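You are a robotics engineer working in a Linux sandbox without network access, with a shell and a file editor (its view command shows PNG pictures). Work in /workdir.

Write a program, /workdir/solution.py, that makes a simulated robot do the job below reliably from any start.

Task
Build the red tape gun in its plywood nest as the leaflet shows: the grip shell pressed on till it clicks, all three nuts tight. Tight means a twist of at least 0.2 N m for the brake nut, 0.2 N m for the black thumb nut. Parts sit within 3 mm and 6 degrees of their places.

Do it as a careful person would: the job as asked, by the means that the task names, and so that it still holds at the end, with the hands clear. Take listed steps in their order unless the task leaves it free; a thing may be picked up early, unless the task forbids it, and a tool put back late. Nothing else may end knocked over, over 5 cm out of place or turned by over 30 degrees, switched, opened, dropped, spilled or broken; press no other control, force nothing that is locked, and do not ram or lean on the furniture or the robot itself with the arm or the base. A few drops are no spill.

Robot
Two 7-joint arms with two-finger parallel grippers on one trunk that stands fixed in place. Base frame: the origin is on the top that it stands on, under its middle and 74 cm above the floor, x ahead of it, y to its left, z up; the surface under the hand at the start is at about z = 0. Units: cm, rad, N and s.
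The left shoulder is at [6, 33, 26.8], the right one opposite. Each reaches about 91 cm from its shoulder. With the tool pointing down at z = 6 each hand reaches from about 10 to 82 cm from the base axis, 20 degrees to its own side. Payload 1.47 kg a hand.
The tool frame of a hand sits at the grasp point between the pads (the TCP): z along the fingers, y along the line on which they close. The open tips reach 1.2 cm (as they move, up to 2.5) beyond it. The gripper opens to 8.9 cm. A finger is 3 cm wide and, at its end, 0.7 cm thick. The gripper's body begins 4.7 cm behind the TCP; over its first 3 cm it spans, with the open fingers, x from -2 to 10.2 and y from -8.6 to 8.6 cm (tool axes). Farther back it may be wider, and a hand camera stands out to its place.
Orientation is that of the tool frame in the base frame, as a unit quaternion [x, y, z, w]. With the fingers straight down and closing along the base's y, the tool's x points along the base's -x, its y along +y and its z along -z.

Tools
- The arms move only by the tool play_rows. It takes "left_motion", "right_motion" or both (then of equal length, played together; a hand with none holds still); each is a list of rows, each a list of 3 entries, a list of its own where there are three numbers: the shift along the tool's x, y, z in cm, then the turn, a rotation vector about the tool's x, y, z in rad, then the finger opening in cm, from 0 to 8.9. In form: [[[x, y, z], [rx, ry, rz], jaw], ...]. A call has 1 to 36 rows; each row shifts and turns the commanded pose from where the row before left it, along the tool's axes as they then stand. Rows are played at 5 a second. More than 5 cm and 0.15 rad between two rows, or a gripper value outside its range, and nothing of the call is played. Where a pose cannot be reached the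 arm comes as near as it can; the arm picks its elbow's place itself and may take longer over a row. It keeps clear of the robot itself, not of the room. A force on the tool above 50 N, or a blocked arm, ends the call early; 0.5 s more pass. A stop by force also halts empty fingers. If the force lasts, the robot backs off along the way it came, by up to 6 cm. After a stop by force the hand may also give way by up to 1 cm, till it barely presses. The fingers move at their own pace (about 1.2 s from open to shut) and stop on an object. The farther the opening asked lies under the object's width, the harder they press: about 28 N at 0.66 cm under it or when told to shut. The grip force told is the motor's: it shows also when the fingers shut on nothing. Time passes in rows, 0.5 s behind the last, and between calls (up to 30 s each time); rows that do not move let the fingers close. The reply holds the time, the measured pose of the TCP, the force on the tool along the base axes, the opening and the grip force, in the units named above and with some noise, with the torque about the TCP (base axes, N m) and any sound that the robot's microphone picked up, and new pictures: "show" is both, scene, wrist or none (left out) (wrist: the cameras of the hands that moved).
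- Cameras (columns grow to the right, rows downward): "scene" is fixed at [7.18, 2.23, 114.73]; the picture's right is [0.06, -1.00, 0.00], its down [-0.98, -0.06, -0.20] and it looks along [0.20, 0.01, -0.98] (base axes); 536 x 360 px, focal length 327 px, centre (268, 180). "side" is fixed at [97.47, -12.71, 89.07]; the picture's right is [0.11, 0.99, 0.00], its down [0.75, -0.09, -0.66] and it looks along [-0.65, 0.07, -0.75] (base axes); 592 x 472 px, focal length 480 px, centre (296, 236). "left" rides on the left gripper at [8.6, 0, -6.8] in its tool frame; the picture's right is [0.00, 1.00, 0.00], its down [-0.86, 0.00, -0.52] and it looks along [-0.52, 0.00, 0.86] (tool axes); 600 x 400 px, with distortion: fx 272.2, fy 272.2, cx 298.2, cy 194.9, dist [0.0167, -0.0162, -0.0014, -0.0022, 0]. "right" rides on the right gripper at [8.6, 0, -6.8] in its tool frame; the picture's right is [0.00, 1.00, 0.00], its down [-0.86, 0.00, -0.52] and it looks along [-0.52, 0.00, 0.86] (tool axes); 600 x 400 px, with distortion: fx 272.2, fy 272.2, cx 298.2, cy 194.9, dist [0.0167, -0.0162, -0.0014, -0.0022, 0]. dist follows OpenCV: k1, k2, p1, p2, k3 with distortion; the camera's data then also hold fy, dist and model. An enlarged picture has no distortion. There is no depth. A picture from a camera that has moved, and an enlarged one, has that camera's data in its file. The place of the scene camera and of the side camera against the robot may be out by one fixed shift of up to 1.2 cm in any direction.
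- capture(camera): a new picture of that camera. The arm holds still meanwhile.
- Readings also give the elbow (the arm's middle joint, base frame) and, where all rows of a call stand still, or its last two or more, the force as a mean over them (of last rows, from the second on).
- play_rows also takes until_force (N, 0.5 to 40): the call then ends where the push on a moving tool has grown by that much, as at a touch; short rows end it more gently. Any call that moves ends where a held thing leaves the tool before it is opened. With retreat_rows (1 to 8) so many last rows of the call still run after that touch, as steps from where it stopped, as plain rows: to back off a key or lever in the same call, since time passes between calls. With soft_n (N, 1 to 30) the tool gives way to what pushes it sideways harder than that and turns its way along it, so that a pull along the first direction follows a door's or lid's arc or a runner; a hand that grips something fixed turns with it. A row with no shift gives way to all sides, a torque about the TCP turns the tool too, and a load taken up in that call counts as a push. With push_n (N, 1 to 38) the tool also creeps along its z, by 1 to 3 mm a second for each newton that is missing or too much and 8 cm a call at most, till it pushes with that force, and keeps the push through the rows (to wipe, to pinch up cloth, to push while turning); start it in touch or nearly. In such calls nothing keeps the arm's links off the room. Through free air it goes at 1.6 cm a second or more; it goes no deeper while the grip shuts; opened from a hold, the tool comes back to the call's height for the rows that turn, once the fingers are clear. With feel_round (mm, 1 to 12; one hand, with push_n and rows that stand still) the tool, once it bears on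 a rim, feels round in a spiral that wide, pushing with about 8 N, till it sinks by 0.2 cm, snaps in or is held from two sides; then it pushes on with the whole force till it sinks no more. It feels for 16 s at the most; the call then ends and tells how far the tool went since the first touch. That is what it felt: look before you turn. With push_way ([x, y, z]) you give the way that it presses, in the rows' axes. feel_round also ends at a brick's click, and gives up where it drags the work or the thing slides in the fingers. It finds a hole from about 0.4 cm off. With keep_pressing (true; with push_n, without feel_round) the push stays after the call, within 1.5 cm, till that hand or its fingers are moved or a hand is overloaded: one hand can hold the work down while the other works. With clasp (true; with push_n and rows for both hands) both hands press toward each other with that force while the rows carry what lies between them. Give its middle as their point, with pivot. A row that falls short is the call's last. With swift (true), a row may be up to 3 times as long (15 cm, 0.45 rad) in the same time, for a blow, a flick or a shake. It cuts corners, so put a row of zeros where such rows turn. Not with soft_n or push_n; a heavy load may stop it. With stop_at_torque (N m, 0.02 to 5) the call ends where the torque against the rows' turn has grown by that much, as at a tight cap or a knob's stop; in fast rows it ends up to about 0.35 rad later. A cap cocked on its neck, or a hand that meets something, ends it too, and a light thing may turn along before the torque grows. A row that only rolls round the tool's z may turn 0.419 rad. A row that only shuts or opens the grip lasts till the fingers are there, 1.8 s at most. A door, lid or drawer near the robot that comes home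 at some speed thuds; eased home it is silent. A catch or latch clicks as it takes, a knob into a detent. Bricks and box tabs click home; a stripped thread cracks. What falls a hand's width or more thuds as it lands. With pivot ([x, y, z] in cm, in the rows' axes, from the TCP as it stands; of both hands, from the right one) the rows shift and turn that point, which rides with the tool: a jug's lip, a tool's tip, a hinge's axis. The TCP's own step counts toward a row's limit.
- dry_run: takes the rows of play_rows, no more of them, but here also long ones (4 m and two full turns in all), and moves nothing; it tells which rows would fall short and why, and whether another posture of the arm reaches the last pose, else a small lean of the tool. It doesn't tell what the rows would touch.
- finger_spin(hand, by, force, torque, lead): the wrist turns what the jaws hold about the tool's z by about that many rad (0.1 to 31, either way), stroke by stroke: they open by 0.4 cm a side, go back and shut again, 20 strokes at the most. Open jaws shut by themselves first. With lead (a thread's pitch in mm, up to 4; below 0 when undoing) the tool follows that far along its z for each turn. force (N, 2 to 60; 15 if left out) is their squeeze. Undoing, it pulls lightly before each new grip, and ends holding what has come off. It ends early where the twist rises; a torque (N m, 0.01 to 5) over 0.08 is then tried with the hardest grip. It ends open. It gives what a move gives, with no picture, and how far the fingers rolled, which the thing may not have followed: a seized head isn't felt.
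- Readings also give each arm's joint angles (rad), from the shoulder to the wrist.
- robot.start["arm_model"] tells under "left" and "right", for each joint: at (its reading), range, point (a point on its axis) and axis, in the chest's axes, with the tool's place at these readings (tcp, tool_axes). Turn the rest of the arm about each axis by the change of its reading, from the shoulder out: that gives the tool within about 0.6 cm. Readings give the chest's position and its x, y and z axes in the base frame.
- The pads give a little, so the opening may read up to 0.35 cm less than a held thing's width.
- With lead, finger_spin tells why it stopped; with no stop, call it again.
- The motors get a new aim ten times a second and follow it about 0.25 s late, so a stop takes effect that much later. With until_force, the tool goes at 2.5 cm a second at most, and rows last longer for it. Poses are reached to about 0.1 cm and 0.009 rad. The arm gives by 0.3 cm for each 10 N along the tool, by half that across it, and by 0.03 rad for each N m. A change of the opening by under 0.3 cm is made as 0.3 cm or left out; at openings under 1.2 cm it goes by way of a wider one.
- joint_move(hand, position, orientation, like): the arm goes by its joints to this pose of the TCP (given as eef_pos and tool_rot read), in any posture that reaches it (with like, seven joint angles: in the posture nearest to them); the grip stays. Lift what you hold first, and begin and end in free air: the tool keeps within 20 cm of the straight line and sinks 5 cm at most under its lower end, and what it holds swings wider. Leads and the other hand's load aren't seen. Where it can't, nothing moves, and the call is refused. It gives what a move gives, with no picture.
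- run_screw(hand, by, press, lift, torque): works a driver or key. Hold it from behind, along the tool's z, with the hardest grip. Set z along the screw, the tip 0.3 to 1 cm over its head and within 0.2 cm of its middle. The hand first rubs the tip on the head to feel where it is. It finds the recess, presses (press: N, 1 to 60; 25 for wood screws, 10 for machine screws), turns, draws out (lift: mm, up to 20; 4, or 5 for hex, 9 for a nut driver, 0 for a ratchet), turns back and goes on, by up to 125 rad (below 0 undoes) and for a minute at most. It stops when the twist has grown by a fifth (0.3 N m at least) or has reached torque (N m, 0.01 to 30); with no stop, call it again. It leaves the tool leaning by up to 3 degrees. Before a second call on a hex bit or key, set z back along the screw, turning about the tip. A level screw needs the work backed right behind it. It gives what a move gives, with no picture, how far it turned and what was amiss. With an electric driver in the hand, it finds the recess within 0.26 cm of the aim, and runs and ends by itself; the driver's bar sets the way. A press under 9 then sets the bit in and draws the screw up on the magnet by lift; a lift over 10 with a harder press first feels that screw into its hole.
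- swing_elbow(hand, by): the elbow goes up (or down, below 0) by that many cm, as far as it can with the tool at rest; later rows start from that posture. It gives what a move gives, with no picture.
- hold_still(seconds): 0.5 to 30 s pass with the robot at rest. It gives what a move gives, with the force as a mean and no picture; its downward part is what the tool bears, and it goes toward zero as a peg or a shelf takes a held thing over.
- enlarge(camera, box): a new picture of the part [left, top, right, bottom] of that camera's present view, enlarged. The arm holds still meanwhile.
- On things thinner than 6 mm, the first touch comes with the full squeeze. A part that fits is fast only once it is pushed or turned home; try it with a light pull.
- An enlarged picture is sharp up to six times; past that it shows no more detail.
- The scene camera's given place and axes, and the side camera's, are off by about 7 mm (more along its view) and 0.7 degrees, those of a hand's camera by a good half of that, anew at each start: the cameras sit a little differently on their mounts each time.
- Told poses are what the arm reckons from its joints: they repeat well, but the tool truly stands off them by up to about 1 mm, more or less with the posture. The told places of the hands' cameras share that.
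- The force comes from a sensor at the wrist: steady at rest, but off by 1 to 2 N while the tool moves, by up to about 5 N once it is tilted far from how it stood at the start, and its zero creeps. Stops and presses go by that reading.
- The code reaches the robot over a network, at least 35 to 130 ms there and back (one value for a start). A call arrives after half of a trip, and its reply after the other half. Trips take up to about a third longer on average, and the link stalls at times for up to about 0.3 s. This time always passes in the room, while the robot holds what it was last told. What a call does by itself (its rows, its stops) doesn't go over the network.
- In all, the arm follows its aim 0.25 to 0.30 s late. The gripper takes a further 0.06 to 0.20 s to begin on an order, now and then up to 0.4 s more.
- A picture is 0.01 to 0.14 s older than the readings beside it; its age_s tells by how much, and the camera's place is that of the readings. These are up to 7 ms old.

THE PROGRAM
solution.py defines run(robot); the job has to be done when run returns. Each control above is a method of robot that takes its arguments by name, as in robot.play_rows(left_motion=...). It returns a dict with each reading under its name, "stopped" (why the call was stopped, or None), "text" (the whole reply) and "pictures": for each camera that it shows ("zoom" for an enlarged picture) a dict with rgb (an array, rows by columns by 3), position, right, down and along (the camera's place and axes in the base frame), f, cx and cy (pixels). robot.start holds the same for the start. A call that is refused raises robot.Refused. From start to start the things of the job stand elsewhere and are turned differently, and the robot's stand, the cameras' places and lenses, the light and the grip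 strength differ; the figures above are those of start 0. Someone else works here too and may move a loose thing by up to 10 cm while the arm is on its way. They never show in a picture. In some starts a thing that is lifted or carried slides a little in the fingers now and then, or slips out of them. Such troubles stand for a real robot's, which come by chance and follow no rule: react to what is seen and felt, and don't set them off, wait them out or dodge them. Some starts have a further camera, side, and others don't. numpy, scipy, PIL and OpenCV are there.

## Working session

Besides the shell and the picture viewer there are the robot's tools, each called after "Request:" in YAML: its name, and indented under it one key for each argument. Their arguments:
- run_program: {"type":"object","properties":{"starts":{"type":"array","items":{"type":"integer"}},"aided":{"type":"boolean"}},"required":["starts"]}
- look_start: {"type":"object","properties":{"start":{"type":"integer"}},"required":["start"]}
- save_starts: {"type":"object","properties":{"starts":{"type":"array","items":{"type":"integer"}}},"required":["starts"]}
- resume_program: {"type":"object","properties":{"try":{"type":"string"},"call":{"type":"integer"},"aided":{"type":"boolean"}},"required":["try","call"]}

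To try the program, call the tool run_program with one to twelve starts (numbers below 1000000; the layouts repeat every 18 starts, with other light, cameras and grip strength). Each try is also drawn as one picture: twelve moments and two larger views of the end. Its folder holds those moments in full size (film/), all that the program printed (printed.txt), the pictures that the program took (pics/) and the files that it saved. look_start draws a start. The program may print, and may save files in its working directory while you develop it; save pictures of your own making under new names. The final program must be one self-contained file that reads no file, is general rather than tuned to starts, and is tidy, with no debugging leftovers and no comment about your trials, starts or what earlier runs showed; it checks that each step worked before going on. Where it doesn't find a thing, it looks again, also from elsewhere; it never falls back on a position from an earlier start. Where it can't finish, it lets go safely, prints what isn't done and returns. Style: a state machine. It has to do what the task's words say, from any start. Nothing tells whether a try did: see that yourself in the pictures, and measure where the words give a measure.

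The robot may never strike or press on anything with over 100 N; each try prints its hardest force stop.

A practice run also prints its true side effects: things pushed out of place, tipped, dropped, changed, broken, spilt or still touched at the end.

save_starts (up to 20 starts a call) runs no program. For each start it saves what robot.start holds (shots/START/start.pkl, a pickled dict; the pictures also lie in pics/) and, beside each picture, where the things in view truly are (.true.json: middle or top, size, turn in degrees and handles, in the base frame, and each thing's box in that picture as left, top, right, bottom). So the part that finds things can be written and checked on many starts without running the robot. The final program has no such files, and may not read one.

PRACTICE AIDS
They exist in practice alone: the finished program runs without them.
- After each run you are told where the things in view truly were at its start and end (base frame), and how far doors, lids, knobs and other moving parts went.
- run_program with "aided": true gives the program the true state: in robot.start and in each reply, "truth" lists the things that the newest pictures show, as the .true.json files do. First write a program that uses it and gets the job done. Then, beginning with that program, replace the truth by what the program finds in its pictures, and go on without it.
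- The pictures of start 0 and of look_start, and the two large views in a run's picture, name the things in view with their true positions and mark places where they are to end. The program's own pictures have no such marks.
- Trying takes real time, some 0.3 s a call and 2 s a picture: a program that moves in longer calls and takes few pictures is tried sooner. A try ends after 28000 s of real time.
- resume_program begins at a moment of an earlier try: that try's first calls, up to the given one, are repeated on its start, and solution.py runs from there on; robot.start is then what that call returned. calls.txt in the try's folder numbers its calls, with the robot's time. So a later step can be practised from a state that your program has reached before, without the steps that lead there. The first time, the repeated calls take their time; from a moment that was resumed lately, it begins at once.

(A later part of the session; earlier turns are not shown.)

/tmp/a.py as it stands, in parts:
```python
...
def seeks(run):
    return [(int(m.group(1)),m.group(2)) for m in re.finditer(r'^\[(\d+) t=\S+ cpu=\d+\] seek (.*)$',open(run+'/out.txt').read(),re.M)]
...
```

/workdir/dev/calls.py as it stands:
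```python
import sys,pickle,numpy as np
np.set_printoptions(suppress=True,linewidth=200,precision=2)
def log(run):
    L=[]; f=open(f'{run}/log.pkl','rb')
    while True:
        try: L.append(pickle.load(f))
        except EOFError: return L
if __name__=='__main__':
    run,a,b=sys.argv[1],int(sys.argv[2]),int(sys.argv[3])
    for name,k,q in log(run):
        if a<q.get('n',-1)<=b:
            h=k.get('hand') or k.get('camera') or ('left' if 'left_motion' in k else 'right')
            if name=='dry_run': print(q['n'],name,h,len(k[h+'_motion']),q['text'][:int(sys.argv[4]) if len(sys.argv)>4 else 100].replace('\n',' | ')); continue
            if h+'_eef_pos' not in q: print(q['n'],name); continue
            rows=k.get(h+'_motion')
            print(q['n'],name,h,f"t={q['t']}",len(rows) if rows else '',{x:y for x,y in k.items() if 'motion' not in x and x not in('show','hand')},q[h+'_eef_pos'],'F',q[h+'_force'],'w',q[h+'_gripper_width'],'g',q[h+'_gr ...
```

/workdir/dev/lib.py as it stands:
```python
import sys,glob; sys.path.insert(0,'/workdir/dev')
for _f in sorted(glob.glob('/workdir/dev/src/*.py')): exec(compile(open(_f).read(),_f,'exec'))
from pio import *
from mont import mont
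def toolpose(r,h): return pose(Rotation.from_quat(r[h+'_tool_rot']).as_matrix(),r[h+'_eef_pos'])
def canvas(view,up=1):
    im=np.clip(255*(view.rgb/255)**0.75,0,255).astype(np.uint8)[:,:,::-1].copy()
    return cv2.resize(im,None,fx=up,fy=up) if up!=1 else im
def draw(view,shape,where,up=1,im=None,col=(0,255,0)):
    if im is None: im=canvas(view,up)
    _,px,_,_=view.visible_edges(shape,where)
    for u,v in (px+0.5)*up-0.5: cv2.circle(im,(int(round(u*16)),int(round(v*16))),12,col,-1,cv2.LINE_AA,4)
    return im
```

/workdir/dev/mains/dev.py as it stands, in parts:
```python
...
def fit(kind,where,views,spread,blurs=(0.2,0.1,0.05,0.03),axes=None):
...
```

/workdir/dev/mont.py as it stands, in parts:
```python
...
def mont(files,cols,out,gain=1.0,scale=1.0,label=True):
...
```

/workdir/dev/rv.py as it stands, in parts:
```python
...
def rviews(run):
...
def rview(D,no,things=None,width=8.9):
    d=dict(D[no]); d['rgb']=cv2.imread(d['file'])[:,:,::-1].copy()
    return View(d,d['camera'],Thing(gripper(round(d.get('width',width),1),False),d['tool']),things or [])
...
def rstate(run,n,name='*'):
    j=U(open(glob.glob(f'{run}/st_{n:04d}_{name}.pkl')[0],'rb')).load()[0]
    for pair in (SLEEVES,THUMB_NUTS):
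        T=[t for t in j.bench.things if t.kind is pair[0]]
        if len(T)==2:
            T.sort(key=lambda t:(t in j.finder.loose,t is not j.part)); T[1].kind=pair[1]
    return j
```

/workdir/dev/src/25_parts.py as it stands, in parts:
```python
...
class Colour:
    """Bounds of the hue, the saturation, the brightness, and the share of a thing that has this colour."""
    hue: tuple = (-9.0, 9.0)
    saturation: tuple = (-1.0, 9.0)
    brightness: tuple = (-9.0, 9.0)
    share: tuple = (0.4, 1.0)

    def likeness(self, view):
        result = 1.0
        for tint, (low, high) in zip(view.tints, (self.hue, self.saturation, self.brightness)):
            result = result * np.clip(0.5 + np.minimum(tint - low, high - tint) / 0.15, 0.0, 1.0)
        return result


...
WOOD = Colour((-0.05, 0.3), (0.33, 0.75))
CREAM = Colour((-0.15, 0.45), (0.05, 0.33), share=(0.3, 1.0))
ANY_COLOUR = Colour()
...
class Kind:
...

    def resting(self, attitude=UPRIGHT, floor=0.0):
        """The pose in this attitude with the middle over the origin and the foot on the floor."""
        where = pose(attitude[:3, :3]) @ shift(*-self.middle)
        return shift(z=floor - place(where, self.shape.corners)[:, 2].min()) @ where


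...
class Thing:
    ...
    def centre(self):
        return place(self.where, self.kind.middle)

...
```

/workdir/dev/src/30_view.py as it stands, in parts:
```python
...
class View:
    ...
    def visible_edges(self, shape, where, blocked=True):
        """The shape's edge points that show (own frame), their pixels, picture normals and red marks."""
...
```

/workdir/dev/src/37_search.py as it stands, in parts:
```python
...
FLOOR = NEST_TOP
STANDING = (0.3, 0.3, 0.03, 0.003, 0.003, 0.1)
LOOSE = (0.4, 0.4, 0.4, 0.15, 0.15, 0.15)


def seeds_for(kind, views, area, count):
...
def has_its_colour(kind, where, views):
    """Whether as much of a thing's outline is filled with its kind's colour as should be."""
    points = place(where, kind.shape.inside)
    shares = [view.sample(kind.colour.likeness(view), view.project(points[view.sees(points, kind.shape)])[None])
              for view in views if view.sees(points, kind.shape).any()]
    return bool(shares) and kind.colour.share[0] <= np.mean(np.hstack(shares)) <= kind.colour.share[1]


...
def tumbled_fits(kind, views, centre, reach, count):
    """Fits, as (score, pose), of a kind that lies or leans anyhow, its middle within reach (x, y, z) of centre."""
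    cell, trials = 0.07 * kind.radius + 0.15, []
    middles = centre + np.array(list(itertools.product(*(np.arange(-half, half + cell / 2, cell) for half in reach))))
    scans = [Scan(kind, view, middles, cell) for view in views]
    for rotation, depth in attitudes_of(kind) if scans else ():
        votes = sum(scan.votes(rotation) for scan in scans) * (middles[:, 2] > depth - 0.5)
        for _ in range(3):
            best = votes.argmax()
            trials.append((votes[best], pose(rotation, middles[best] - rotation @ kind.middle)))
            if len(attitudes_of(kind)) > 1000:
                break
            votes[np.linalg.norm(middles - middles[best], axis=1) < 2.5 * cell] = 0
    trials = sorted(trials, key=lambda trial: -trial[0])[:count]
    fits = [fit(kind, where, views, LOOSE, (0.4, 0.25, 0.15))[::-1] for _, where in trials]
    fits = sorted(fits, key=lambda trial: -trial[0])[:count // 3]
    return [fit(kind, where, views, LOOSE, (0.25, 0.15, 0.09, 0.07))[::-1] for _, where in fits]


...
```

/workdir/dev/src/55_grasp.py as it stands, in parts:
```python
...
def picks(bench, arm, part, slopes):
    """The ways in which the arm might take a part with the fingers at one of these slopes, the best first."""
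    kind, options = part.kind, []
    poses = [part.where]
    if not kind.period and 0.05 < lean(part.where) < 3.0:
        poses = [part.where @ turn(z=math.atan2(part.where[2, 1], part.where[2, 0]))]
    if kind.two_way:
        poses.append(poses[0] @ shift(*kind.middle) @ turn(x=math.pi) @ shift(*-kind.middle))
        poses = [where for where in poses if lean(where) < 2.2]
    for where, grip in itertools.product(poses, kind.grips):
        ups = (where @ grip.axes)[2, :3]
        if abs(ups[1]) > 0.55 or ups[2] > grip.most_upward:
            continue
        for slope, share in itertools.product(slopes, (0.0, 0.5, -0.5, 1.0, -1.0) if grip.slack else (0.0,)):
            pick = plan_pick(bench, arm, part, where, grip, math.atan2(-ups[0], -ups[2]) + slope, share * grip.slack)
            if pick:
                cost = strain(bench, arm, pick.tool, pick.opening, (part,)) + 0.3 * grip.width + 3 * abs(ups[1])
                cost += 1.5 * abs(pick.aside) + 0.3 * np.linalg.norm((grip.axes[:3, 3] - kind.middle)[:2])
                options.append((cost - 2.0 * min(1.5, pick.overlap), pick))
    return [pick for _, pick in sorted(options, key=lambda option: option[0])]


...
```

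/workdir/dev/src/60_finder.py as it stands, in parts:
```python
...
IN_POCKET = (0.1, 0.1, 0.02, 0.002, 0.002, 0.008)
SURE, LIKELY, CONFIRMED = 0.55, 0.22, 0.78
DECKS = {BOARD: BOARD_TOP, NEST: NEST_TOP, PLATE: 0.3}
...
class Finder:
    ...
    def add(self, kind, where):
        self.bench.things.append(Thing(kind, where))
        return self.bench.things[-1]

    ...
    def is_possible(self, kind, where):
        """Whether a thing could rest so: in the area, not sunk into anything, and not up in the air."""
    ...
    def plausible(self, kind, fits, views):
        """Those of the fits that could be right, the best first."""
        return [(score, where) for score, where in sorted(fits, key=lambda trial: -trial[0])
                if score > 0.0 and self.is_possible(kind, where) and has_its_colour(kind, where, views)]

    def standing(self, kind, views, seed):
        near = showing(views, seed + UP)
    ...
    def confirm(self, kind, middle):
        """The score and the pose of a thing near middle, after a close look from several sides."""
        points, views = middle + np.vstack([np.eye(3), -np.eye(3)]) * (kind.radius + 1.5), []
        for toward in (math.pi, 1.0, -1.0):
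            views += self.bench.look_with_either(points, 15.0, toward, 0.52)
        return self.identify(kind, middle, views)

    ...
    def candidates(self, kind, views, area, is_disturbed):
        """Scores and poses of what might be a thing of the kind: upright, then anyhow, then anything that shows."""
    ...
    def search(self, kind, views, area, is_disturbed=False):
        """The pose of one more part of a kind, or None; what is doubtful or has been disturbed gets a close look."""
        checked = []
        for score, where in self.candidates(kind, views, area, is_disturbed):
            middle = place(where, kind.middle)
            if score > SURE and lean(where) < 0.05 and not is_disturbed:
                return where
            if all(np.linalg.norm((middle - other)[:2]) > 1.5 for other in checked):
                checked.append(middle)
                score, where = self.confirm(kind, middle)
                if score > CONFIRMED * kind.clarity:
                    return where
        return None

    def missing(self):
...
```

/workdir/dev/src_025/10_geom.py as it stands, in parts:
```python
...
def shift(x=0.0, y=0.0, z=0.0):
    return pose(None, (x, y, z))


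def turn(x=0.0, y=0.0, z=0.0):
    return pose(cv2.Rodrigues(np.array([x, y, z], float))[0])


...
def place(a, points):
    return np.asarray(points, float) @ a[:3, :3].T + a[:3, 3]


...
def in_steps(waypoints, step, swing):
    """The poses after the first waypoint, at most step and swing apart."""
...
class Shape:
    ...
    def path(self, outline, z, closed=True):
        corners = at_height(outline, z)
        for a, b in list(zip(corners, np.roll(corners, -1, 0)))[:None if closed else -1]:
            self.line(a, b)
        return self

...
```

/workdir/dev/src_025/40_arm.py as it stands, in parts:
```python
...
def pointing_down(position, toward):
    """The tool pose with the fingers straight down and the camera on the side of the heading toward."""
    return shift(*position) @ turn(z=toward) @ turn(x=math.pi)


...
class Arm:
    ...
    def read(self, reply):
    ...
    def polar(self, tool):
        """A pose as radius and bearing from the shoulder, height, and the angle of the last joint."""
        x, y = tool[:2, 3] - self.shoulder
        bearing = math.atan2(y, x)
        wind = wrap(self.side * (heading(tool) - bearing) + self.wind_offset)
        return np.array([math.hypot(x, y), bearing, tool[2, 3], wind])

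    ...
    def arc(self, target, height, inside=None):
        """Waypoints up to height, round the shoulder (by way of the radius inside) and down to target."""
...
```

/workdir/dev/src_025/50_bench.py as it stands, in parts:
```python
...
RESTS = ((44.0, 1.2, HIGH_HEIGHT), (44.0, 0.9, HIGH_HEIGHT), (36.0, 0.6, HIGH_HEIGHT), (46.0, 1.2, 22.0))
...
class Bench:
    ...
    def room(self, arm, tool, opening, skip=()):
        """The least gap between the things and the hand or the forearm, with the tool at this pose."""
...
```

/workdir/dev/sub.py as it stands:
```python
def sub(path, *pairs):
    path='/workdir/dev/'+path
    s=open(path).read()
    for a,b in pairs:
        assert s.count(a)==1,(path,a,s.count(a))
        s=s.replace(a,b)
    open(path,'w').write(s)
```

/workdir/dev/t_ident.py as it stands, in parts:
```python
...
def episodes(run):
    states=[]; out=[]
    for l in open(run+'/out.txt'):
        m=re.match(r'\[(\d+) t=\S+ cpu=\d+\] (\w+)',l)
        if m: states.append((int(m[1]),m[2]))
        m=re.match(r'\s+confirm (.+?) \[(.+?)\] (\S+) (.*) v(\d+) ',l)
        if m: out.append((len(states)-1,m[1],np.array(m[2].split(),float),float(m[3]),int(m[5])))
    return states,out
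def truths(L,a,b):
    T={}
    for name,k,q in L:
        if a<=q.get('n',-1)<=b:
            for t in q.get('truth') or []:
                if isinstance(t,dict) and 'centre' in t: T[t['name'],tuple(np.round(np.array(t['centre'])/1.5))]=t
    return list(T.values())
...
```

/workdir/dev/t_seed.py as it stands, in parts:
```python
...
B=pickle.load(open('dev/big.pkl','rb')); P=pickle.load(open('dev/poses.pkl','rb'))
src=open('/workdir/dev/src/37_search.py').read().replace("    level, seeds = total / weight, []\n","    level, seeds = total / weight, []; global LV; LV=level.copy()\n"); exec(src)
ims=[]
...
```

```bash
cd /workdir/dev; cat > /tmp/e2.py <<'E'
from sub import sub
sub('src/25_parts.py',
('''    """Bounds of the hue, the saturation, the brightness, and the share of a thing that has this colour."""
''','''    """Bounds of the hue, the saturation, the brightness, and the share of a thing that has this colour.

    A faint colour is hard to judge in a view with little of the grey table in it.
    """
'''),
('''    share: tuple = (0.4, 1.0)
''','''    share: tuple = (0.4, 1.0)
    is_faint: bool = False
'''),
('share=(0.3, 1.0))','share=(0.3, 1.0), is_faint=True)'))
sub('src/37_search.py',
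('''    return [fit(kind, where, views, LOOSE, (0.25, 0.15, 0.09, 0.07))[::-1] for _, where in fits]
''','''    fits = [fit(kind, where, views, LOOSE, SETTLING)[::-1] for _, where in fits]
    for _, where in sorted(fits, key=lambda trial: -trial[0])[:1]:
        fits += [fit(kind, kind.turned_over(where, axis), views, LOOSE, SETTLING)[::-1] for axis in np.eye(3)]
    return fits
'''),
('LOOSE = (0.4, 0.4, 0.4, 0.15, 0.15, 0.15)\n','LOOSE = (0.4, 0.4, 0.4, 0.15, 0.15, 0.15)\nSETTLING = (0.25, 0.15, 0.09, 0.07)\n'))
sub('src/25_parts.py',
('''    def resting(self''','''    def turned_over(self, where, axis=(1.0, 0.0, 0.0)):
        """The pose after half a turn about one of its axes through its middle."""
        return where @ shift(*self.middle) @ turn(*(math.pi * np.array(axis))) @ shift(*-self.middle)

    def resting(self'''))
sub('src/55_grasp.py',('poses.append(poses[0] @ shift(*kind.middle) @ turn(x=math.pi) @ shift(*-kind.middle))','poses.append(kind.turned_over(poses[0]))'))
sub('src/60_finder.py',
('''                if score > 0.0 and self.is_possible(kind, where) and has_its_colour(kind, where, views)]
''','''                if score > 0.0 and self.is_possible(kind, where)
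                and (kind.colour.is_faint and score > BEYOND_DOUBT or has_its_colour(kind, where, views))]
'''),
('SURE, LIKELY, CONFIRMED = 0.55, 0.22, 0.78','BEYOND_DOUBT, SURE, PASSABLE, LIKELY = 0.66, 0.55, 0.4, 0.22'),
('''        checked = []
''','''        checked, best = [], (max(PASSABLE, 0.78 * kind.clarity), None)
'''),
('''            if all(np.linalg.norm((middle - other)[:2]) > 1.5 for other in checked):
                checked.append(middle)
                score, where = self.confirm(kind, middle)
                if score > CONFIRMED * kind.clarity:
                    return where
        return None
''','''            while all(np.linalg.norm(middle - other) > 1.5 for other in checked):
                checked.append(middle)
                score, where = self.confirm(kind, middle)
                if score > min(SURE, 1.2 * kind.clarity):
                    return where
                if score > best[0]:
                    best, middle = (score, where), place(where, kind.middle)
        return best[1]
'''))
E
PYTHONPATH=. python /tmp/e2.py; cd ..; cat > dev/t_cand.py <<'E'
"""re-run candidates on the recorded area views of seeks. args: runs..."""
exec(open('/workdir/dev/t_ident.py').read().split("if __name__")[0])
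if os.environ.get('FLOOR'): FLOOR=float(os.environ['FLOOR'])
for run in sys.argv[1:]:
    states,eps=episodes(run); D=rviews(run); L=rlog(run); seen=set()
    for si,(n,st) in enumerate(states[:-1]):
        if st!='seek': continue
        j=rstate(run,n,st); part=j.part
        if not part: continue
        kind=part.kind; T=[t for t in truths(L,n,states[si+1][0]) if t['name'].endswith(kind.name)]
        known=[x.centre for x in j.bench.things if x is not part and x.kind.name==kind.name]
        T=[t for t in T if all(np.linalg.norm(c-t['centre'])>0.8 for c in known)]
        if not T: continue
        t=T[-1]; key=(kind.name,tuple(np.round(np.array(t['centre'])/2)))
        if key in seen or np.abs(part.centre-t['centre']).max()>15: continue
        if os.environ.get('HARD') and t['centre'][2]<1.9 and t['tilt']>3: continue
        seen.add(key); j.bench.things.remove(part)
        views=[rview(D,i,j.bench.things) for i in [d['no'] for d in D if d['state']==n][:3]]
        t0=time.time(); out=[]
        for s,w in j.finder.candidates(kind,views,(part.centre[:2]-15,part.centre[:2]+15),True):
            e=np.linalg.norm(place(w,kind.middle)-t['centre']); out.append(f'{s:.2f}@{e:.1f}')
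            if e<1.5: out.append('HIT'); break
        print(run[5:],n,kind.name,t['centre'],t['tilt'],' '.join(out),f'{time.time()-t0:.0f}s',flush=True)
E
(OMP_NUM_THREADS=1 python dev/t_cand.py runs/025_start4 runs/025_start5 runs/024_start13 runs/024_start16 runs/024_start7 > /tmp/a.txt 2>&1 &) ; OMP_NUM_THREADS=1 timeout 560 python dev/t_cand.py runs/025_start2 runs/025_start10 runs/023_start6 runs/020_start8 runs/020_start3 runs/024_start14 > /tmp/b.txt 2>&1;  cat /tmp/a.txt /tmp/b.txt
```

```text
025_start4 237 grip shell [36.9, -1.0, 4.9] 73 0.58@0.1 HIT 14s
025_start4 1465 tape wiper [43.2, -2.0, 6.2] 14 0.57@0.1 HIT 49s
025_start4 2418 tape guide [16.9, 44.2, 2.5] 0 0.54@0.1 HIT 36s
025_start4 2450 tape guide [27.4, 47.8, 1.2] 90 0.52@0.1 HIT 40s
025_start4 2483 tape guide [31.9, 24.6, 2.2] 90 0.55@0.1 HIT 21s
025_start4 2603 tape guide [56.0, 32.9, 1.2] 90 0.58@0.1 HIT 14s
025_start4 2660 tape guide [56.0, 45.6, 2.5] 0 0.51@0.1 HIT 41s
025_start4 2692 tape guide [29.0, 34.6, 2.4] 90 0.54@0.1 HIT 51s
025_start4 2751 tape guide [34.4, 24.5, 2.2] 90 0.56@0.0 HIT 21s
025_start4 2794 rubber roller [26.2, 20.4, 1.4] 90 0.60@0.1 HIT 3s
025_start4 2840 rubber roller [47.0, -38.5, 2.5] 0 0.68@0.1 HIT 0s
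025_start4 2905 spacer sleeve [42.4, 15.9, 2.0] 90 0.52@0.1 HIT 20s
025_start4 3000 spacer sleeve [47.3, 8.4, 2.6] 0 0.66@0.1 HIT 0s
025_start5 225 grip shell [57.3, -57.1, 0.9] 0 0.66@0.1 HIT 1s
025_start5 300 tape wiper [19.6, -9.5, 0.3] 90 0.65@0.2 HIT 15s
025_start5 337 tape wiper [44.2, -5.9, 1.7] 90 0.64@0.2 HIT 24s
025_start5 370 tape wiper [17.0, -5.3, 2.5] 0 0.65@0.1 HIT 1s
025_start5 435 tape guide [58.7, 23.8, 1.2] 90 0.46@0.2 HIT 45s
025_start5 470 tape guide [58.8, 22.9, 1.2] 90 0.58@14.4 0.55@20.1 0.47@0.2 HIT 32s
025_start5 568 tape guide [14.0, -8.1, 1.2] 90 0.45@0.1 HIT 42s
025_start5 612 tape guide [15.1, -14.2, 1.2] 90 0.62@0.1 HIT 13s
025_start5 648 tape guide [13.8, -16.4, 1.2] 90 0.57@17.5 0.54@14.5 0.50@16.9 0.47@0.1 HIT 47s
025_start5 706 rubber roller [19.0, 12.4, 1.4] 90 0.63@0.1 HIT 3s
025_start5 739 rubber roller [14.1, 6.9, 2.5] 0 0.76@0.1 HIT 0s
025_start2 298 grip shell [36.4, -2.8, 2.2] 179 0.67@0.1 HIT 13s
025_start2 331 grip shell [58.4, -42.4, 0.9] 180 0.64@0.1 HIT 8s
025_start2 366 grip shell [55.4, -37.5, 0.9] 0 0.57@0.1 HIT 1s
025_start2 398 grip shell [34.6, -24.4, 1.7] 10 0.60@0.2 HIT 8s
025_start2 475 tape wiper [47.0, 5.0, 1.6] 90 0.54@0.1 HIT 91s
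025_start2 508 tape wiper [42.9, 15.6, 1.9] 90 0.59@0.2 HIT 28s
025_start2 541 tape wiper [13.9, -6.3, 2.5] 0 0.61@0.2 HIT 1s
025_start2 644 tape guide [40.4, 22.5, 0.9] 90 0.74@22.4 0.50@0.2 HIT 48s
025_start2 687 tape guide [29.5, -11.5, 1.2] 90 0.61@17.3 0.56@17.7 0.51@0.8 HIT 76s
025_start2 851 tape guide [45.1, 13.9, 1.2] 90 0.55@21.8 0.48@1.1 HIT 65s
025_start2 1421 rubber roller [25.5, 18.6, 1.4] 90 0.54@20.5 0.46@0.0 HIT 21s
025_start2 1454 rubber roller [14.0, 8.8, 2.5] 180 0.65@0.1 HIT 0s
025_start2 1528 spacer sleeve [14.1, 8.8, 2.6] 0 0.52@0.1 HIT 16s
025_start2 1591 spacer sleeve [39.6, 6.3, 2.0] 90 0.42@0.2 HIT 31s
025_start10 196 grip shell [21.0, -54.7, 0.9] 0 0.69@0.2 HIT 8s
025_start10 226 grip shell [20.8, -55.7, 0.9] 0 0.57@0.1 HIT 1s
025_start10 782 tape wiper [43.9, 28.2, 3.5] 0  0s
025_start10 815 tape guide [44.3, 9.8, 2.5] 0  0s
025_start10 848 rubber roller [39.0, 35.2, 2.5] 0  0s
025_start10 881 spacer sleeve [16.6, 24.1, 2.6] 0  0s
025_start10 914 spacer sleeve [24.2, 17.9, 3.6] 0  0s
023_start6 205 grip shell [55.8, -43.1, 0.9] 0 0.67@0.1 HIT 9s
023_start6 325 tape guide [14.3, 27.7, 2.5] 0 0.63@0.1 HIT 1s
023_start6 376 tape guide [14.0, 6.9, 2.5] 0 0.52@0.1 HIT 41s
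023_start6 465 spacer sleeve [12.6, 16.6, 2.6] 0 0.67@0.0 HIT 0s
023_start6 532 spacer sleeve [13.9, 6.9, 2.6] 0 0.59@0.1 HIT 0s
023_start6 785 tape hub [23.0, -36.3, 2.0] 0 0.49@0.0 HIT 32s
023_start6 908 tape hub [14.0, -8.3, 2.0] 0 0.51@0.1 HIT 27s
020_start8 599 brake pad [29.9, 22.0, 1.0] 26 0.66@0.1 HIT 3s
020_start8 832 brass washer [32.2, -1.0, 0.2] 0 0.56@0.1 HIT 2s
020_start8 863 brass washer [26.7, 30.2, 2.8] 110 0.00@6.8 0.00@4.2 23s
020_start3 369 tape wiper [17.4, -7.7, 2.5] 0 0.61@0.2 HIT 1s
```

```bash
cd /workdir; sed -n 1,45p all_truth.txt | cut -c1-150; cat > /tmp/t4.py <<'E'
exec(open('/workdir/dev/t_ident.py').read().split("if __name__")[0])
ims=[]
for run,n in (('runs/025_start2',644),('runs/025_start5',470)):
    D=rviews(run); j=rstate(run,n,'seek'); part=j.part; kind=part.kind; j.bench.things.remove(part)
    views=[rview(D,i,j.bench.things) for i in [d['no'] for d in D if d['state']==n][:3]]
    s,w=next(j.finder.candidates(kind,views,(part.centre[:2]-15,part.centre[:2]+15),True)); print(s,place(w,kind.middle),[len(v.visible_edges(kind.shape,w)[0]) for v in views])
    ims+=[draw(x,kind.shape,w) for x in views]
mont(ims,3,'/tmp/m.png',1.0,0.8)
E
python /tmp/t4.py
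```

```text
== start 0 [37.61, 10.93, 30.31] [40.96, -21.55, 30.67] [0.0, 0.01, 26.8] ['scene', 'right', 'left', 'side']
   black thumb nut [15.7, -45.7, 0.8] [2.6, 2.6, 1.5] -65.0 0 {}
   black thumb nut [37.2, -55.4, 0.8] [2.6, 2.6, 1.5] -158.0 0 {}
   blue tape roll [25.2, -52.4, 2.4] [9.3, 9.3, 4.8] -86.0 0 {}
   brake nut [51.0, -50.6, 0.8] [2.6, 2.6, 1.5] -79.0 0 {}
   brake pad [27.5, 23.0, 2.0] [3.6, 3.6, 0.4] -90.0 0 {}
   brake spring [12.7, -10.4, 0.6] [1.4, 1.4, 1.2] 148.0 0 {}
   brass washer [27.5, 11.2, 2.0] [2.2, 2.2, 0.4] -90.0 0 {}
   grip shell [27.6, -35.7, 0.9] [11.6, 3.4, 1.8] -155.0 0 {}
   peg board [35.8, 17.0, 1.2] [19.0, 23.5, 2.4] -90.0 0 {}
   rubber roller [47.8, -19.3, 2.5] [2.8, 2.8, 5.0] -171.0 0 {}
   side plate [42.0, -35.4, 1.4] [12.0, 7.2, 0.3] -105.0 0 {}
   spacer sleeve [22.2, -1.5, 2.6] [1.3, 1.3, 5.2] -153.0 0 {}
   spacer sleeve [39.5, 29.0, 2.6] [1.3, 1.3, 5.2] 145.0 0 {}
   tape guide [22.2, -7.6, 2.5] [3.6, 3.7, 5.0] 26.0 0 {}
   tape hub [18.5, -22.3, 2.0] [8.6, 8.6, 4.0] 118.0 0 {}
   tape wiper [63.6, 25.7, 2.5] [6.4, 2.8, 5.0] 176.0 0 {}
== start 1 [35.88, 15.71, 32.24] [43.49, -15.74, 26.26] [-0.0, 0.0, 26.81] ['scene', 'right', 'left', 'side']
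   black thumb nut [21.9, -34.6, 0.8] [2.6, 2.6, 1.5] -35.0 0 {}
   black thumb nut [47.8, -21.5, 0.8] [2.6, 2.6, 1.5] -60.0 0 {}
   blue tape roll [11.6, -50.3, 2.4] [9.3, 9.3, 4.8] -98.0 0 {}
   brake nut [22.9, -26.6, 0.8] [2.6, 2.6, 1.5] -147.0 0 {}
   brake pad [16.6, 18.2, 2.0] [3.6, 3.6, 0.4] -91.0 0 {}
   brake spring [43.3, 1.4, 0.6] [1.4, 1.4, 1.2] -105.0 0 {}
   brass washer [16.4, 6.4, 2.0] [2.2, 2.2, 0.4] -91.0 0 {}
   grip shell [33.1, -58.0, 0.9] [11.6, 3.4, 1.8] -81.0 0 {}
   rubber roller [24.8, 2.8, 3.5] [2.8, 2.8, 5.0] -81.0 0 {}
   side plate [44.2, -43.8, 1.4] [12.0, 7.2, 0.3] -96.0 0 {}
   spacer sleeve [39.9, 24.6, 2.6] [1.3, 1.3, 5.2] 43.0 0 {}
   spacer sleeve [41.9, 19.3, 2.6] [1.3, 1.3, 5.2] 94.0 0 {}
   tape guide [30.7, 15.3, 3.5] [3.6, 3.7, 5.0] 130.0 0 {}
   tape gun leaflet [62.3, -11.8, 13.3] [42.0, 19.3, 26.5] -90.0 0 {}
   tape hub [27.0, -44.6, 2.0] [8.6, 8.6, 4.0] 173.0 0 {}
   tape wiper [47.5, 12.1, 2.5] [6.4, 2.8, 5.0] -175.0 0 {}
== start 2 [40.22, 48.5, 33.75] [46.28, 0.52, 29.69] [0.02, 0.01, 26.8] ['scene', 'right', 'left', 'side']
   black thumb nut [23.8, -11.8, 0.8] [2.6, 2.6, 1.5] -27.0 0 {}
   black thumb nut [58.9, -25.3, 0.8] [2.6, 2.6, 1.5] 21.0 0 {}
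   blue tape roll [22.6, -35.1, 2.4] [9.3, 9.3, 4.8] -84.0 0 {}
   brake nut [58.6, -20.0, 0.8] [2.6, 2.6, 1.5] -5.0 0 {}
   brake pad [28.7, 36.9, 2.0] [3.6, 3.6, 0.4] -91.0 0 {}
   brake spring [37.2, 30.1, 1.6] [1.4, 1.4, 1.2] 155.0 0 {}
   brass washer [28.4, 25.1, 2.0] [2.2, 2.2, 0.4] -91.0 0 {}
   grip shell [38.2, -40.8, 0.9] [11.6, 3.4, 1.8] 10.0 0 {}
   rubber roller [21.3, 17.5, 2.5] [2.8, 2.8, 5.0] -70.0 0 {}
   side plate [40.6, -22.9, 1.4] [12.0, 7.2, 0.3] -67.0 0 {}
0.7391836159849985 [29.03  3.26  2.95] [0, 0, 105]
0.5801805367564188 [68.84 12.56  2.18] [185, 179, 126]
```

View /tmp/m.png

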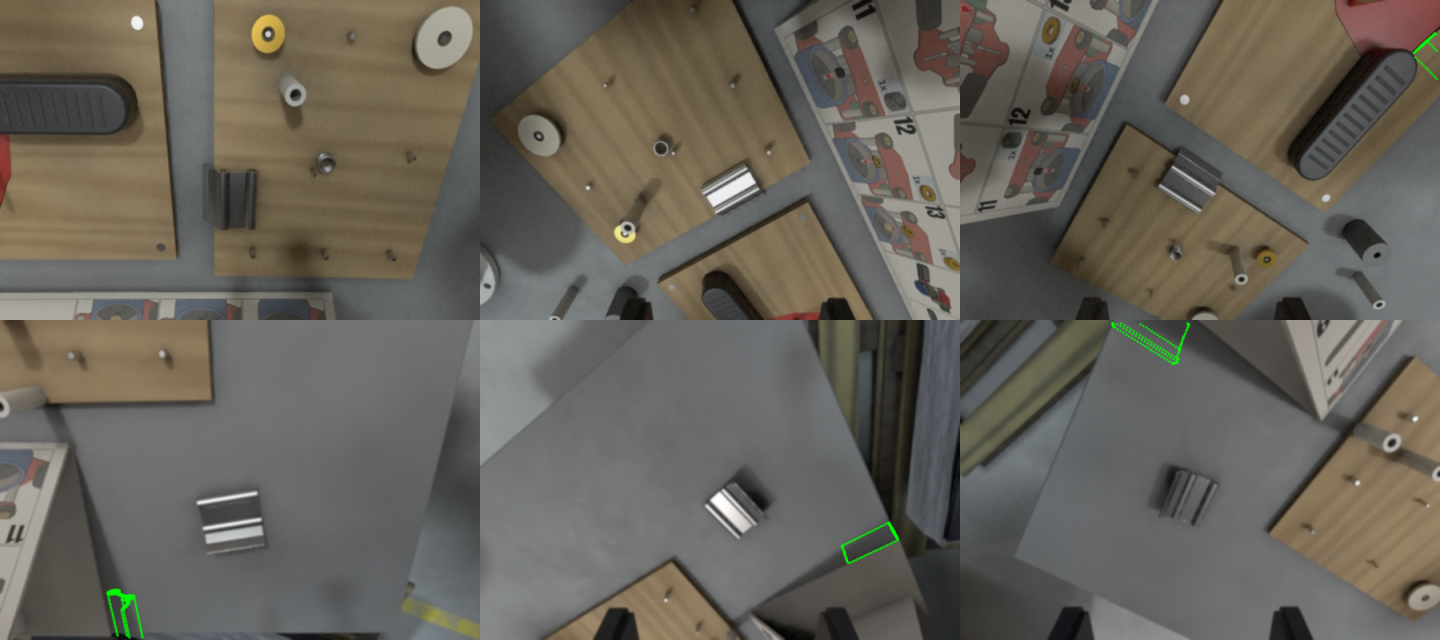

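```bash
cd /workdir; cat > /tmp/t5.py <<'E'
import sys,glob,math; sys.path.insert(0,'dev')
from calls import log
import numpy as np
for run in sorted(glob.glob('runs/02[0345]_start*')):
    P={}; out=[]
    for name,k,q in log(run):
        for h in ('left','right'):
            if h+'_eef_pos' in q: P[h]=q[h+'_eef_pos']
        if name=='enlarge':
            h=k['camera']; s=1 if h=='left' else -1; x,y,z=P[h]; x-=6; y=(y-33*s)*s
            b=math.atan2(y,x); r=math.hypot(x,y)
            if abs(b)>1.75 or r<20: out.append(f"{q['n']}:{h[0]} r{r:.0f} b{b:.1f} z{z:.0f}")
    print(run,len(out),'; '.join(out[:14]))
E
python /tmp/t5.py; cat > /tmp/t6.py <<'E'
exec(open('/workdir/dev/rv.py').read())
j=rstate('runs/025_start10',765,'seek'); b=j.bench; arm=b.arms[1]
print(arm.tool[:3,3],arm.polar(arm.tool),arm.wrist_joint,arm.is_flipped)
radius,bearing,height=RESTS[0]; bearing*=-1
rest=pointing_down((*(arm.shoulder+radius*np.array([math.cos(bearing),math.sin(bearing)])),height),bearing+1.6)
for h,ins in ((18,None),(18,30),(36,None)):
    W=arm.arc(rest,h,ins); print(h,ins,[ (t[:3,3].round(0).tolist(),round(b.room(arm,t,arm.jaw),1)) for t in in_steps(W[:-1],3,.3) if b.room(arm,t,arm.jaw)<1][:6])
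E
python /tmp/t6.py
```

```text
runs/020_start1 3 496:r r16 b0.1 z10; 498:r r16 b0.1 z5; 503:r r16 b0.1 z10
runs/020_start3 3 108:r r17 b1.3 z17; 111:r r17 b1.0 z17; 281:r r25 b1.9 z32
runs/020_start6 26 279:l r10 b-0.6 z11; 281:l r10 b-0.6 z11; 301:l r16 b-1.0 z17; 304:l r16 b-0.1 z18; 307:l r18 b-0.8 z18; 400:l r16 b-1.0 z18; 403:l r16 b-0.1 z18; 406:l r18 b-0.8 z18; 506:l r16 b-1.0 z18; 509:l r16 b-0.1 z18; 512:l r18 b-0.8 z18; 602:l r16 b-1.0 z17; 605:l r16 b-0.1 z18; 608:l r18 b-0.8 z18
runs/020_start8 21 137:r r48 b-1.8 z17; 210:l r19 b1.4 z18; 216:l r20 b0.7 z18; 219:l r16 b0.8 z17; 346:l r17 b0.8 z12; 348:l r17 b0.8 z8; 408:l r14 b1.1 z13; 410:l r14 b1.1 z9; 415:l r14 b1.1 z13; 985:l r16 b-0.1 z26; 1016:l r26 b1.9 z32; 1054:l r16 b-0.0 z26; 1085:l r19 b3.1 z32; 1088:l r22 b2.6 z32
runs/023_start16 1 45:r r20 b-0.2 z32
runs/023_start6 6 320:l r10 b-0.6 z12; 322:l r10 b-0.6 z10; 342:l r16 b-1.0 z18; 345:l r16 b-0.1 z18; 348:l r18 b-0.8 z18; 820:r r17 b0.2 z17
runs/023_start7 0 
runs/023_start9 13 119:l r53 b-1.8 z16; 122:l r50 b-1.8 z16; 125:l r54 b-1.8 z16; 140:r r18 b0.7 z16; 453:r r19 b0.7 z10; 455:r r19 b0.7 z5; 460:r r19 b0.7 z10; 529:r r13 b-1.5 z10; 531:r r13 b-1.5 z5; 536:r r13 b-1.5 z10; 795:r r12 b-2.0 z10; 797:r r12 b-2.0 z5; 802:r r12 b-2.0 z10
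runs/024_start13 23 252:r r26 b1.8 z32; 317:r r17 b1.6 z16; 320:r r18 b0.9 z16; 323:r r19 b1.1 z16; 326:r r15 b1.5 z16; 329:r r16 b1.2 z16; 374:r r23 b2.4 z32; 377:r r23 b2.4 z32; 392:r r46 b-1.8 z32; 411:r r62 b-1.9 z32; 415:r r61 b-1.9 z32; 444:l r46 b-1.8 z17; 447:l r46 b-1.8 z17; 465:l r41 b-1.9 z10
runs/024_start14 11 161:l r16 b1.3 z17; 167:l r16 b0.3 z18; 170:l r17 b-0.4 z16; 173:l r17 b0.4 z16; 176:l r17 b-0.4 z16; 292:l r13 b0.8 z12; 294:l r13 b0.8 z9; 299:l r13 b0.8 z12; 543:l r18 b-0.6 z10; 545:l r19 b-0.6 z7; 550:l r19 b-0.6 z10
runs/024_start16 7 45:r r20 b-0.2 z32; 181:l r16 b-1.3 z16; 184:l r16 b-0.3 z16; 187:l r20 b-0.9 z16; 629:l r19 b0.4 z11; 631:l r19 b0.4 z6; 636:l r19 b0.4 z11
runs/024_start7 2 519:l r20 b0.8 z11; 521:l r20 b0.8 z6
runs/025_start10 27 259:r r26 b1.8 z32; 322:l r17 b1.8 z17; 325:l r17 b1.2 z17; 328:l r16 b1.0 z17; 331:l r15 b1.1 z16; 334:l r17 b0.8 z16; 337:l r16 b0.3 z16; 382:r r23 b2.4 z32; 385:r r23 b2.4 z32; 401:r r46 b-1.8 z32; 515:r r26 b1.8 z32; 588:r r19 b3.0 z16; 605:r r17 b2.8 z16; 610:l r17 b1.2 z16
runs/025_start2 37 45:r r20 b-0.2 z32; 161:l r14 b0.3 z17; 164:l r14 b0.3 z17; 167:l r14 b-0.2 z17; 741:r r45 b-1.8 z32; 765:l r53 b-1.9 z32; 768:l r52 b-1.9 z32; 1635:l r58 b-1.9 z32; 1640:l r57 b-1.9 z32; 1643:l r45 b-1.9 z32; 1649:l r46 b-1.8 z32; 1708:l r17 b0.3 z16; 1711:l r15 b0.5 z16; 1714:l r16 b-0.2 z16
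runs/025_start4 30 44:r r20 b-0.2 z32; 125:r r19 b-0.2 z15; 209:l r47 b-1.8 z32; 400:l r20 b1.3 z16; 943:l r19 b0.1 z32; 1081:l r51 b-1.9 z32; 1195:l r20 b1.3 z16; 1297:l r47 b-1.8 z32; 1300:l r56 b-1.9 z32; 1388:l r46 b-1.8 z17; 1391:l r46 b-1.8 z17; 1555:l r63 b-1.9 z32; 1560:l r62 b-1.9 z32; 1783:l r20 b-0.0 z32
runs/025_start5 1 182:r r26 b1.9 z32
[-15.84 -26.73  17.92] [22.722  2.862 17.92  -0.076] 0.127 False
18 None [([-5.0, -8.0, 22.0], np.float64(0.9)), ([-3.0, -7.0, 22.0], np.float64(-1.2)), ([-0.0, -6.0, 23.0], np.float64(-2.1)), ([2.0, -4.0, 23.0], np.float64(-2.2)), ([5.0, -4.0, 24.0], np.float64(-1.7)), ([8.0, -4.0, 24.0], np.float64(-0.7))]
18 30 [([-6.0, -6.0, 22.0], np.float64(-0.1)), ([-3.0, -5.0, 22.0], np.float64(-1.3)), ([-1.0, -4.0, 23.0], np.float64(-3.2)), ([2.0, -3.0, 23.0], np.float64(-2.6)), ([5.0, -3.0, 24.0], np.float64(-2.1)), ([8.0, -3.0, 24.0], np.float64(-0.6))]
36 None [([-5.0, -8.0, 36.0], np.float64(0.9)), ([-3.0, -7.0, 36.0], np.float64(-1.2)), ([-0.0, -6.0, 36.0], np.float64(-2.1)), ([2.0, -4.0, 36.0], np.float64(-2.2)), ([5.0, -4.0, 36.0], np.float64(-1.7)), ([8.0, -4.0, 36.0], np.float64(-0.7))]
```

```bash
cd /workdir; for r in 5 2 4; do echo == $r; grep -h "pick \|TROUBLE\|DROP\|SKIP\|next_part" runs/025_start$r/out.txt | grep -v "not found again\|no hand can" | cut -c1-130 | awk '/spacer sleeve/{f=1} f' | head -24; done; grep -h "pick " runs/02[345]_start*/out.txt | grep -v "overlap=[1-9]" | cut -c1-100 | awk '{print $3,$4,$6,$NF}' | sort | uniq -c | sort -rn | head -30
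```

```text
== 5
DROP spacer sleeve carry 5 13 [43.6 -7.2 16.1]
TROUBLE spacer sleeve carry the right arm was stopped on its way: the held thing left the tool
   pick right w=1.30 tilt=-0.77 aside=0.00 overlap=0.78 tcp=[47.4 -1.3  3. ] -> set_down
TROUBLE spacer sleeve set_down the right arm was stopped on its way: stopped in row 23 (right hand): the held thing left the tool;
   pick right w=1.30 tilt=-1.57 aside=0.00 overlap=2.42 tcp=[23.4 -7.2  2.6] -> set_down
   pick right w=1.30 tilt=-0.77 aside=0.00 overlap=0.70 tcp=[15.1  7.3  3. ] -> set_down
   pick right w=1.30 tilt=0.00 aside=0.00 overlap=1.92 tcp=[17.1  6.7  5.7] -> carry
[961 t=2232.7 cpu=756] next_part spacer sleeve
   pick right w=1.30 tilt=0.00 aside=0.00 overlap=1.92 tcp=[44.2  8.5  6.6] -> carry
DROP spacer sleeve carry 6 16 [ 45.  -10.6  16.3]
TROUBLE spacer sleeve carry the right arm was stopped on its way: the held thing left the tool
   pick right w=1.30 tilt=-0.77 aside=0.00 overlap=0.80 tcp=[49.5 -5.4  3. ] -> set_down
   pick right w=1.30 tilt=-0.77 aside=1.00 overlap=0.76 tcp=[47.6 -4.8  3. ] -> set_down
   pick right w=1.30 tilt=-0.00 aside=0.00 overlap=1.92 tcp=[14.   9.9  5.7] -> carry
[1100 t=2498.2 cpu=804] next_part spacer sleeve
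== 2
DROP spacer sleeve grasp 4 6 [14.   8.8 12.7]
TROUBLE spacer sleeve grasp the right arm was stopped on its way: the held thing left the tool
   pick right w=1.30 tilt=-0.00 aside=0.00 overlap=1.92 tcp=[14.1  8.8  5.7] -> carry
[1575 t=4178.0 cpu=2510] next_part spacer sleeve
   pick left w=1.30 tilt=0.00 aside=0.00 overlap=1.92 tcp=[31.6 26.6  6.7] -> carry
DROP spacer sleeve carry 14 18 [39.6 -6.3 16.2]
TROUBLE spacer sleeve carry the left arm was stopped on its way: the held thing left the tool
SKIPPED spacer sleeve
== 4
DROP spacer sleeve carry 10 18 [42.4 18.6 16.2]
TROUBLE spacer sleeve carry the left arm was stopped on its way: the held thing left the tool
   pick left w=1.30 tilt=-0.77 aside=0.00 overlap=1.02 tcp=[42.5 18.6  4.2] -> set_down
   pick left w=1.30 tilt=0.00 aside=0.00 overlap=1.92 tcp=[56.2 32.8  5.7] -> carry
[2986 t=6616.5 cpu=3574] next_part spacer sleeve
   pick left w=1.30 tilt=0.00 aside=0.00 overlap=1.92 tcp=[49.6 19.9  5.7] -> carry
DROP spacer sleeve carry 6 14 [45.3  3.9 16.3]
TROUBLE spacer sleeve carry the left arm was stopped on its way: the held thing left the tool
   pick left w=1.30 tilt=0.00 aside=0.00 overlap=1.92 tcp=[47.3  8.4  5.7] -> carry
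[3049 t=6707.9 cpu=3583] next_part spacer sleeve
      6 w=5.00 tilt=0.09 overlap=0.92 set_down
      5 w=2.20 tilt=0.00 overlap=0.76 carry
      4 w=3.60 tilt=0.00 overlap=0.40 carry
      4 w=2.20 tilt=0.00 overlap=0.40 carry
      3 w=5.40 tilt=0.00 overlap=0.30 carry
      3 w=5.00 tilt=0.10 overlap=0.92 set_down
      2 w=5.40 tilt=-0.00 overlap=0.30 carry
      2 w=5.00 tilt=-0.21 overlap=0.52 set_down
      2 w=4.54 tilt=0.97 overlap=0.52 set_down
      2 w=4.54 tilt=0.97 overlap=0.50 set_down
      2 w=4.54 tilt=-0.78 overlap=0.52 set_down
      2 w=4.54 tilt=-0.77 overlap=0.52 set_down
      2 w=4.54 tilt=-0.77 overlap=0.50 set_down
      2 w=1.36 tilt=0.00 overlap=0.92 carry
      2 w=1.36 tilt=0.00 overlap=0.90 carry
      2 w=1.30 tilt=-0.77 overlap=0.78 set_down
      1 w=8.60 tilt=3.14 overlap=0.12 set_down
      1 w=8.60 tilt=-3.14 overlap=0.10 set_down
      1 w=8.60 tilt=-3.14 overlap=0.08 set_down
      1 w=6.80 tilt=2.08 overlap=0.84 set_down
      1 w=6.80 tilt=2.08 overlap=0.82 set_down
      1 w=6.80 tilt=-0.77 overlap=0.94 set_down
      1 w=5.00 tilt=3.11 overlap=0.78 set_down
      1 w=5.00 tilt=3.05 overlap=0.90 set_down
      1 w=5.00 tilt=0.10 overlap=0.98 set_down
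      1 w=5.00 tilt=0.10 overlap=0.82 set_down
      1 w=5.00 tilt=0.09 overlap=0.86 set_down
      1 w=4.54 tilt=1.28 overlap=0.76 set_down
      1 w=4.54 tilt=1.28 overlap=0.74 set_down
      1 w=4.54 tilt=1.28 overlap=0.58 set_down
```

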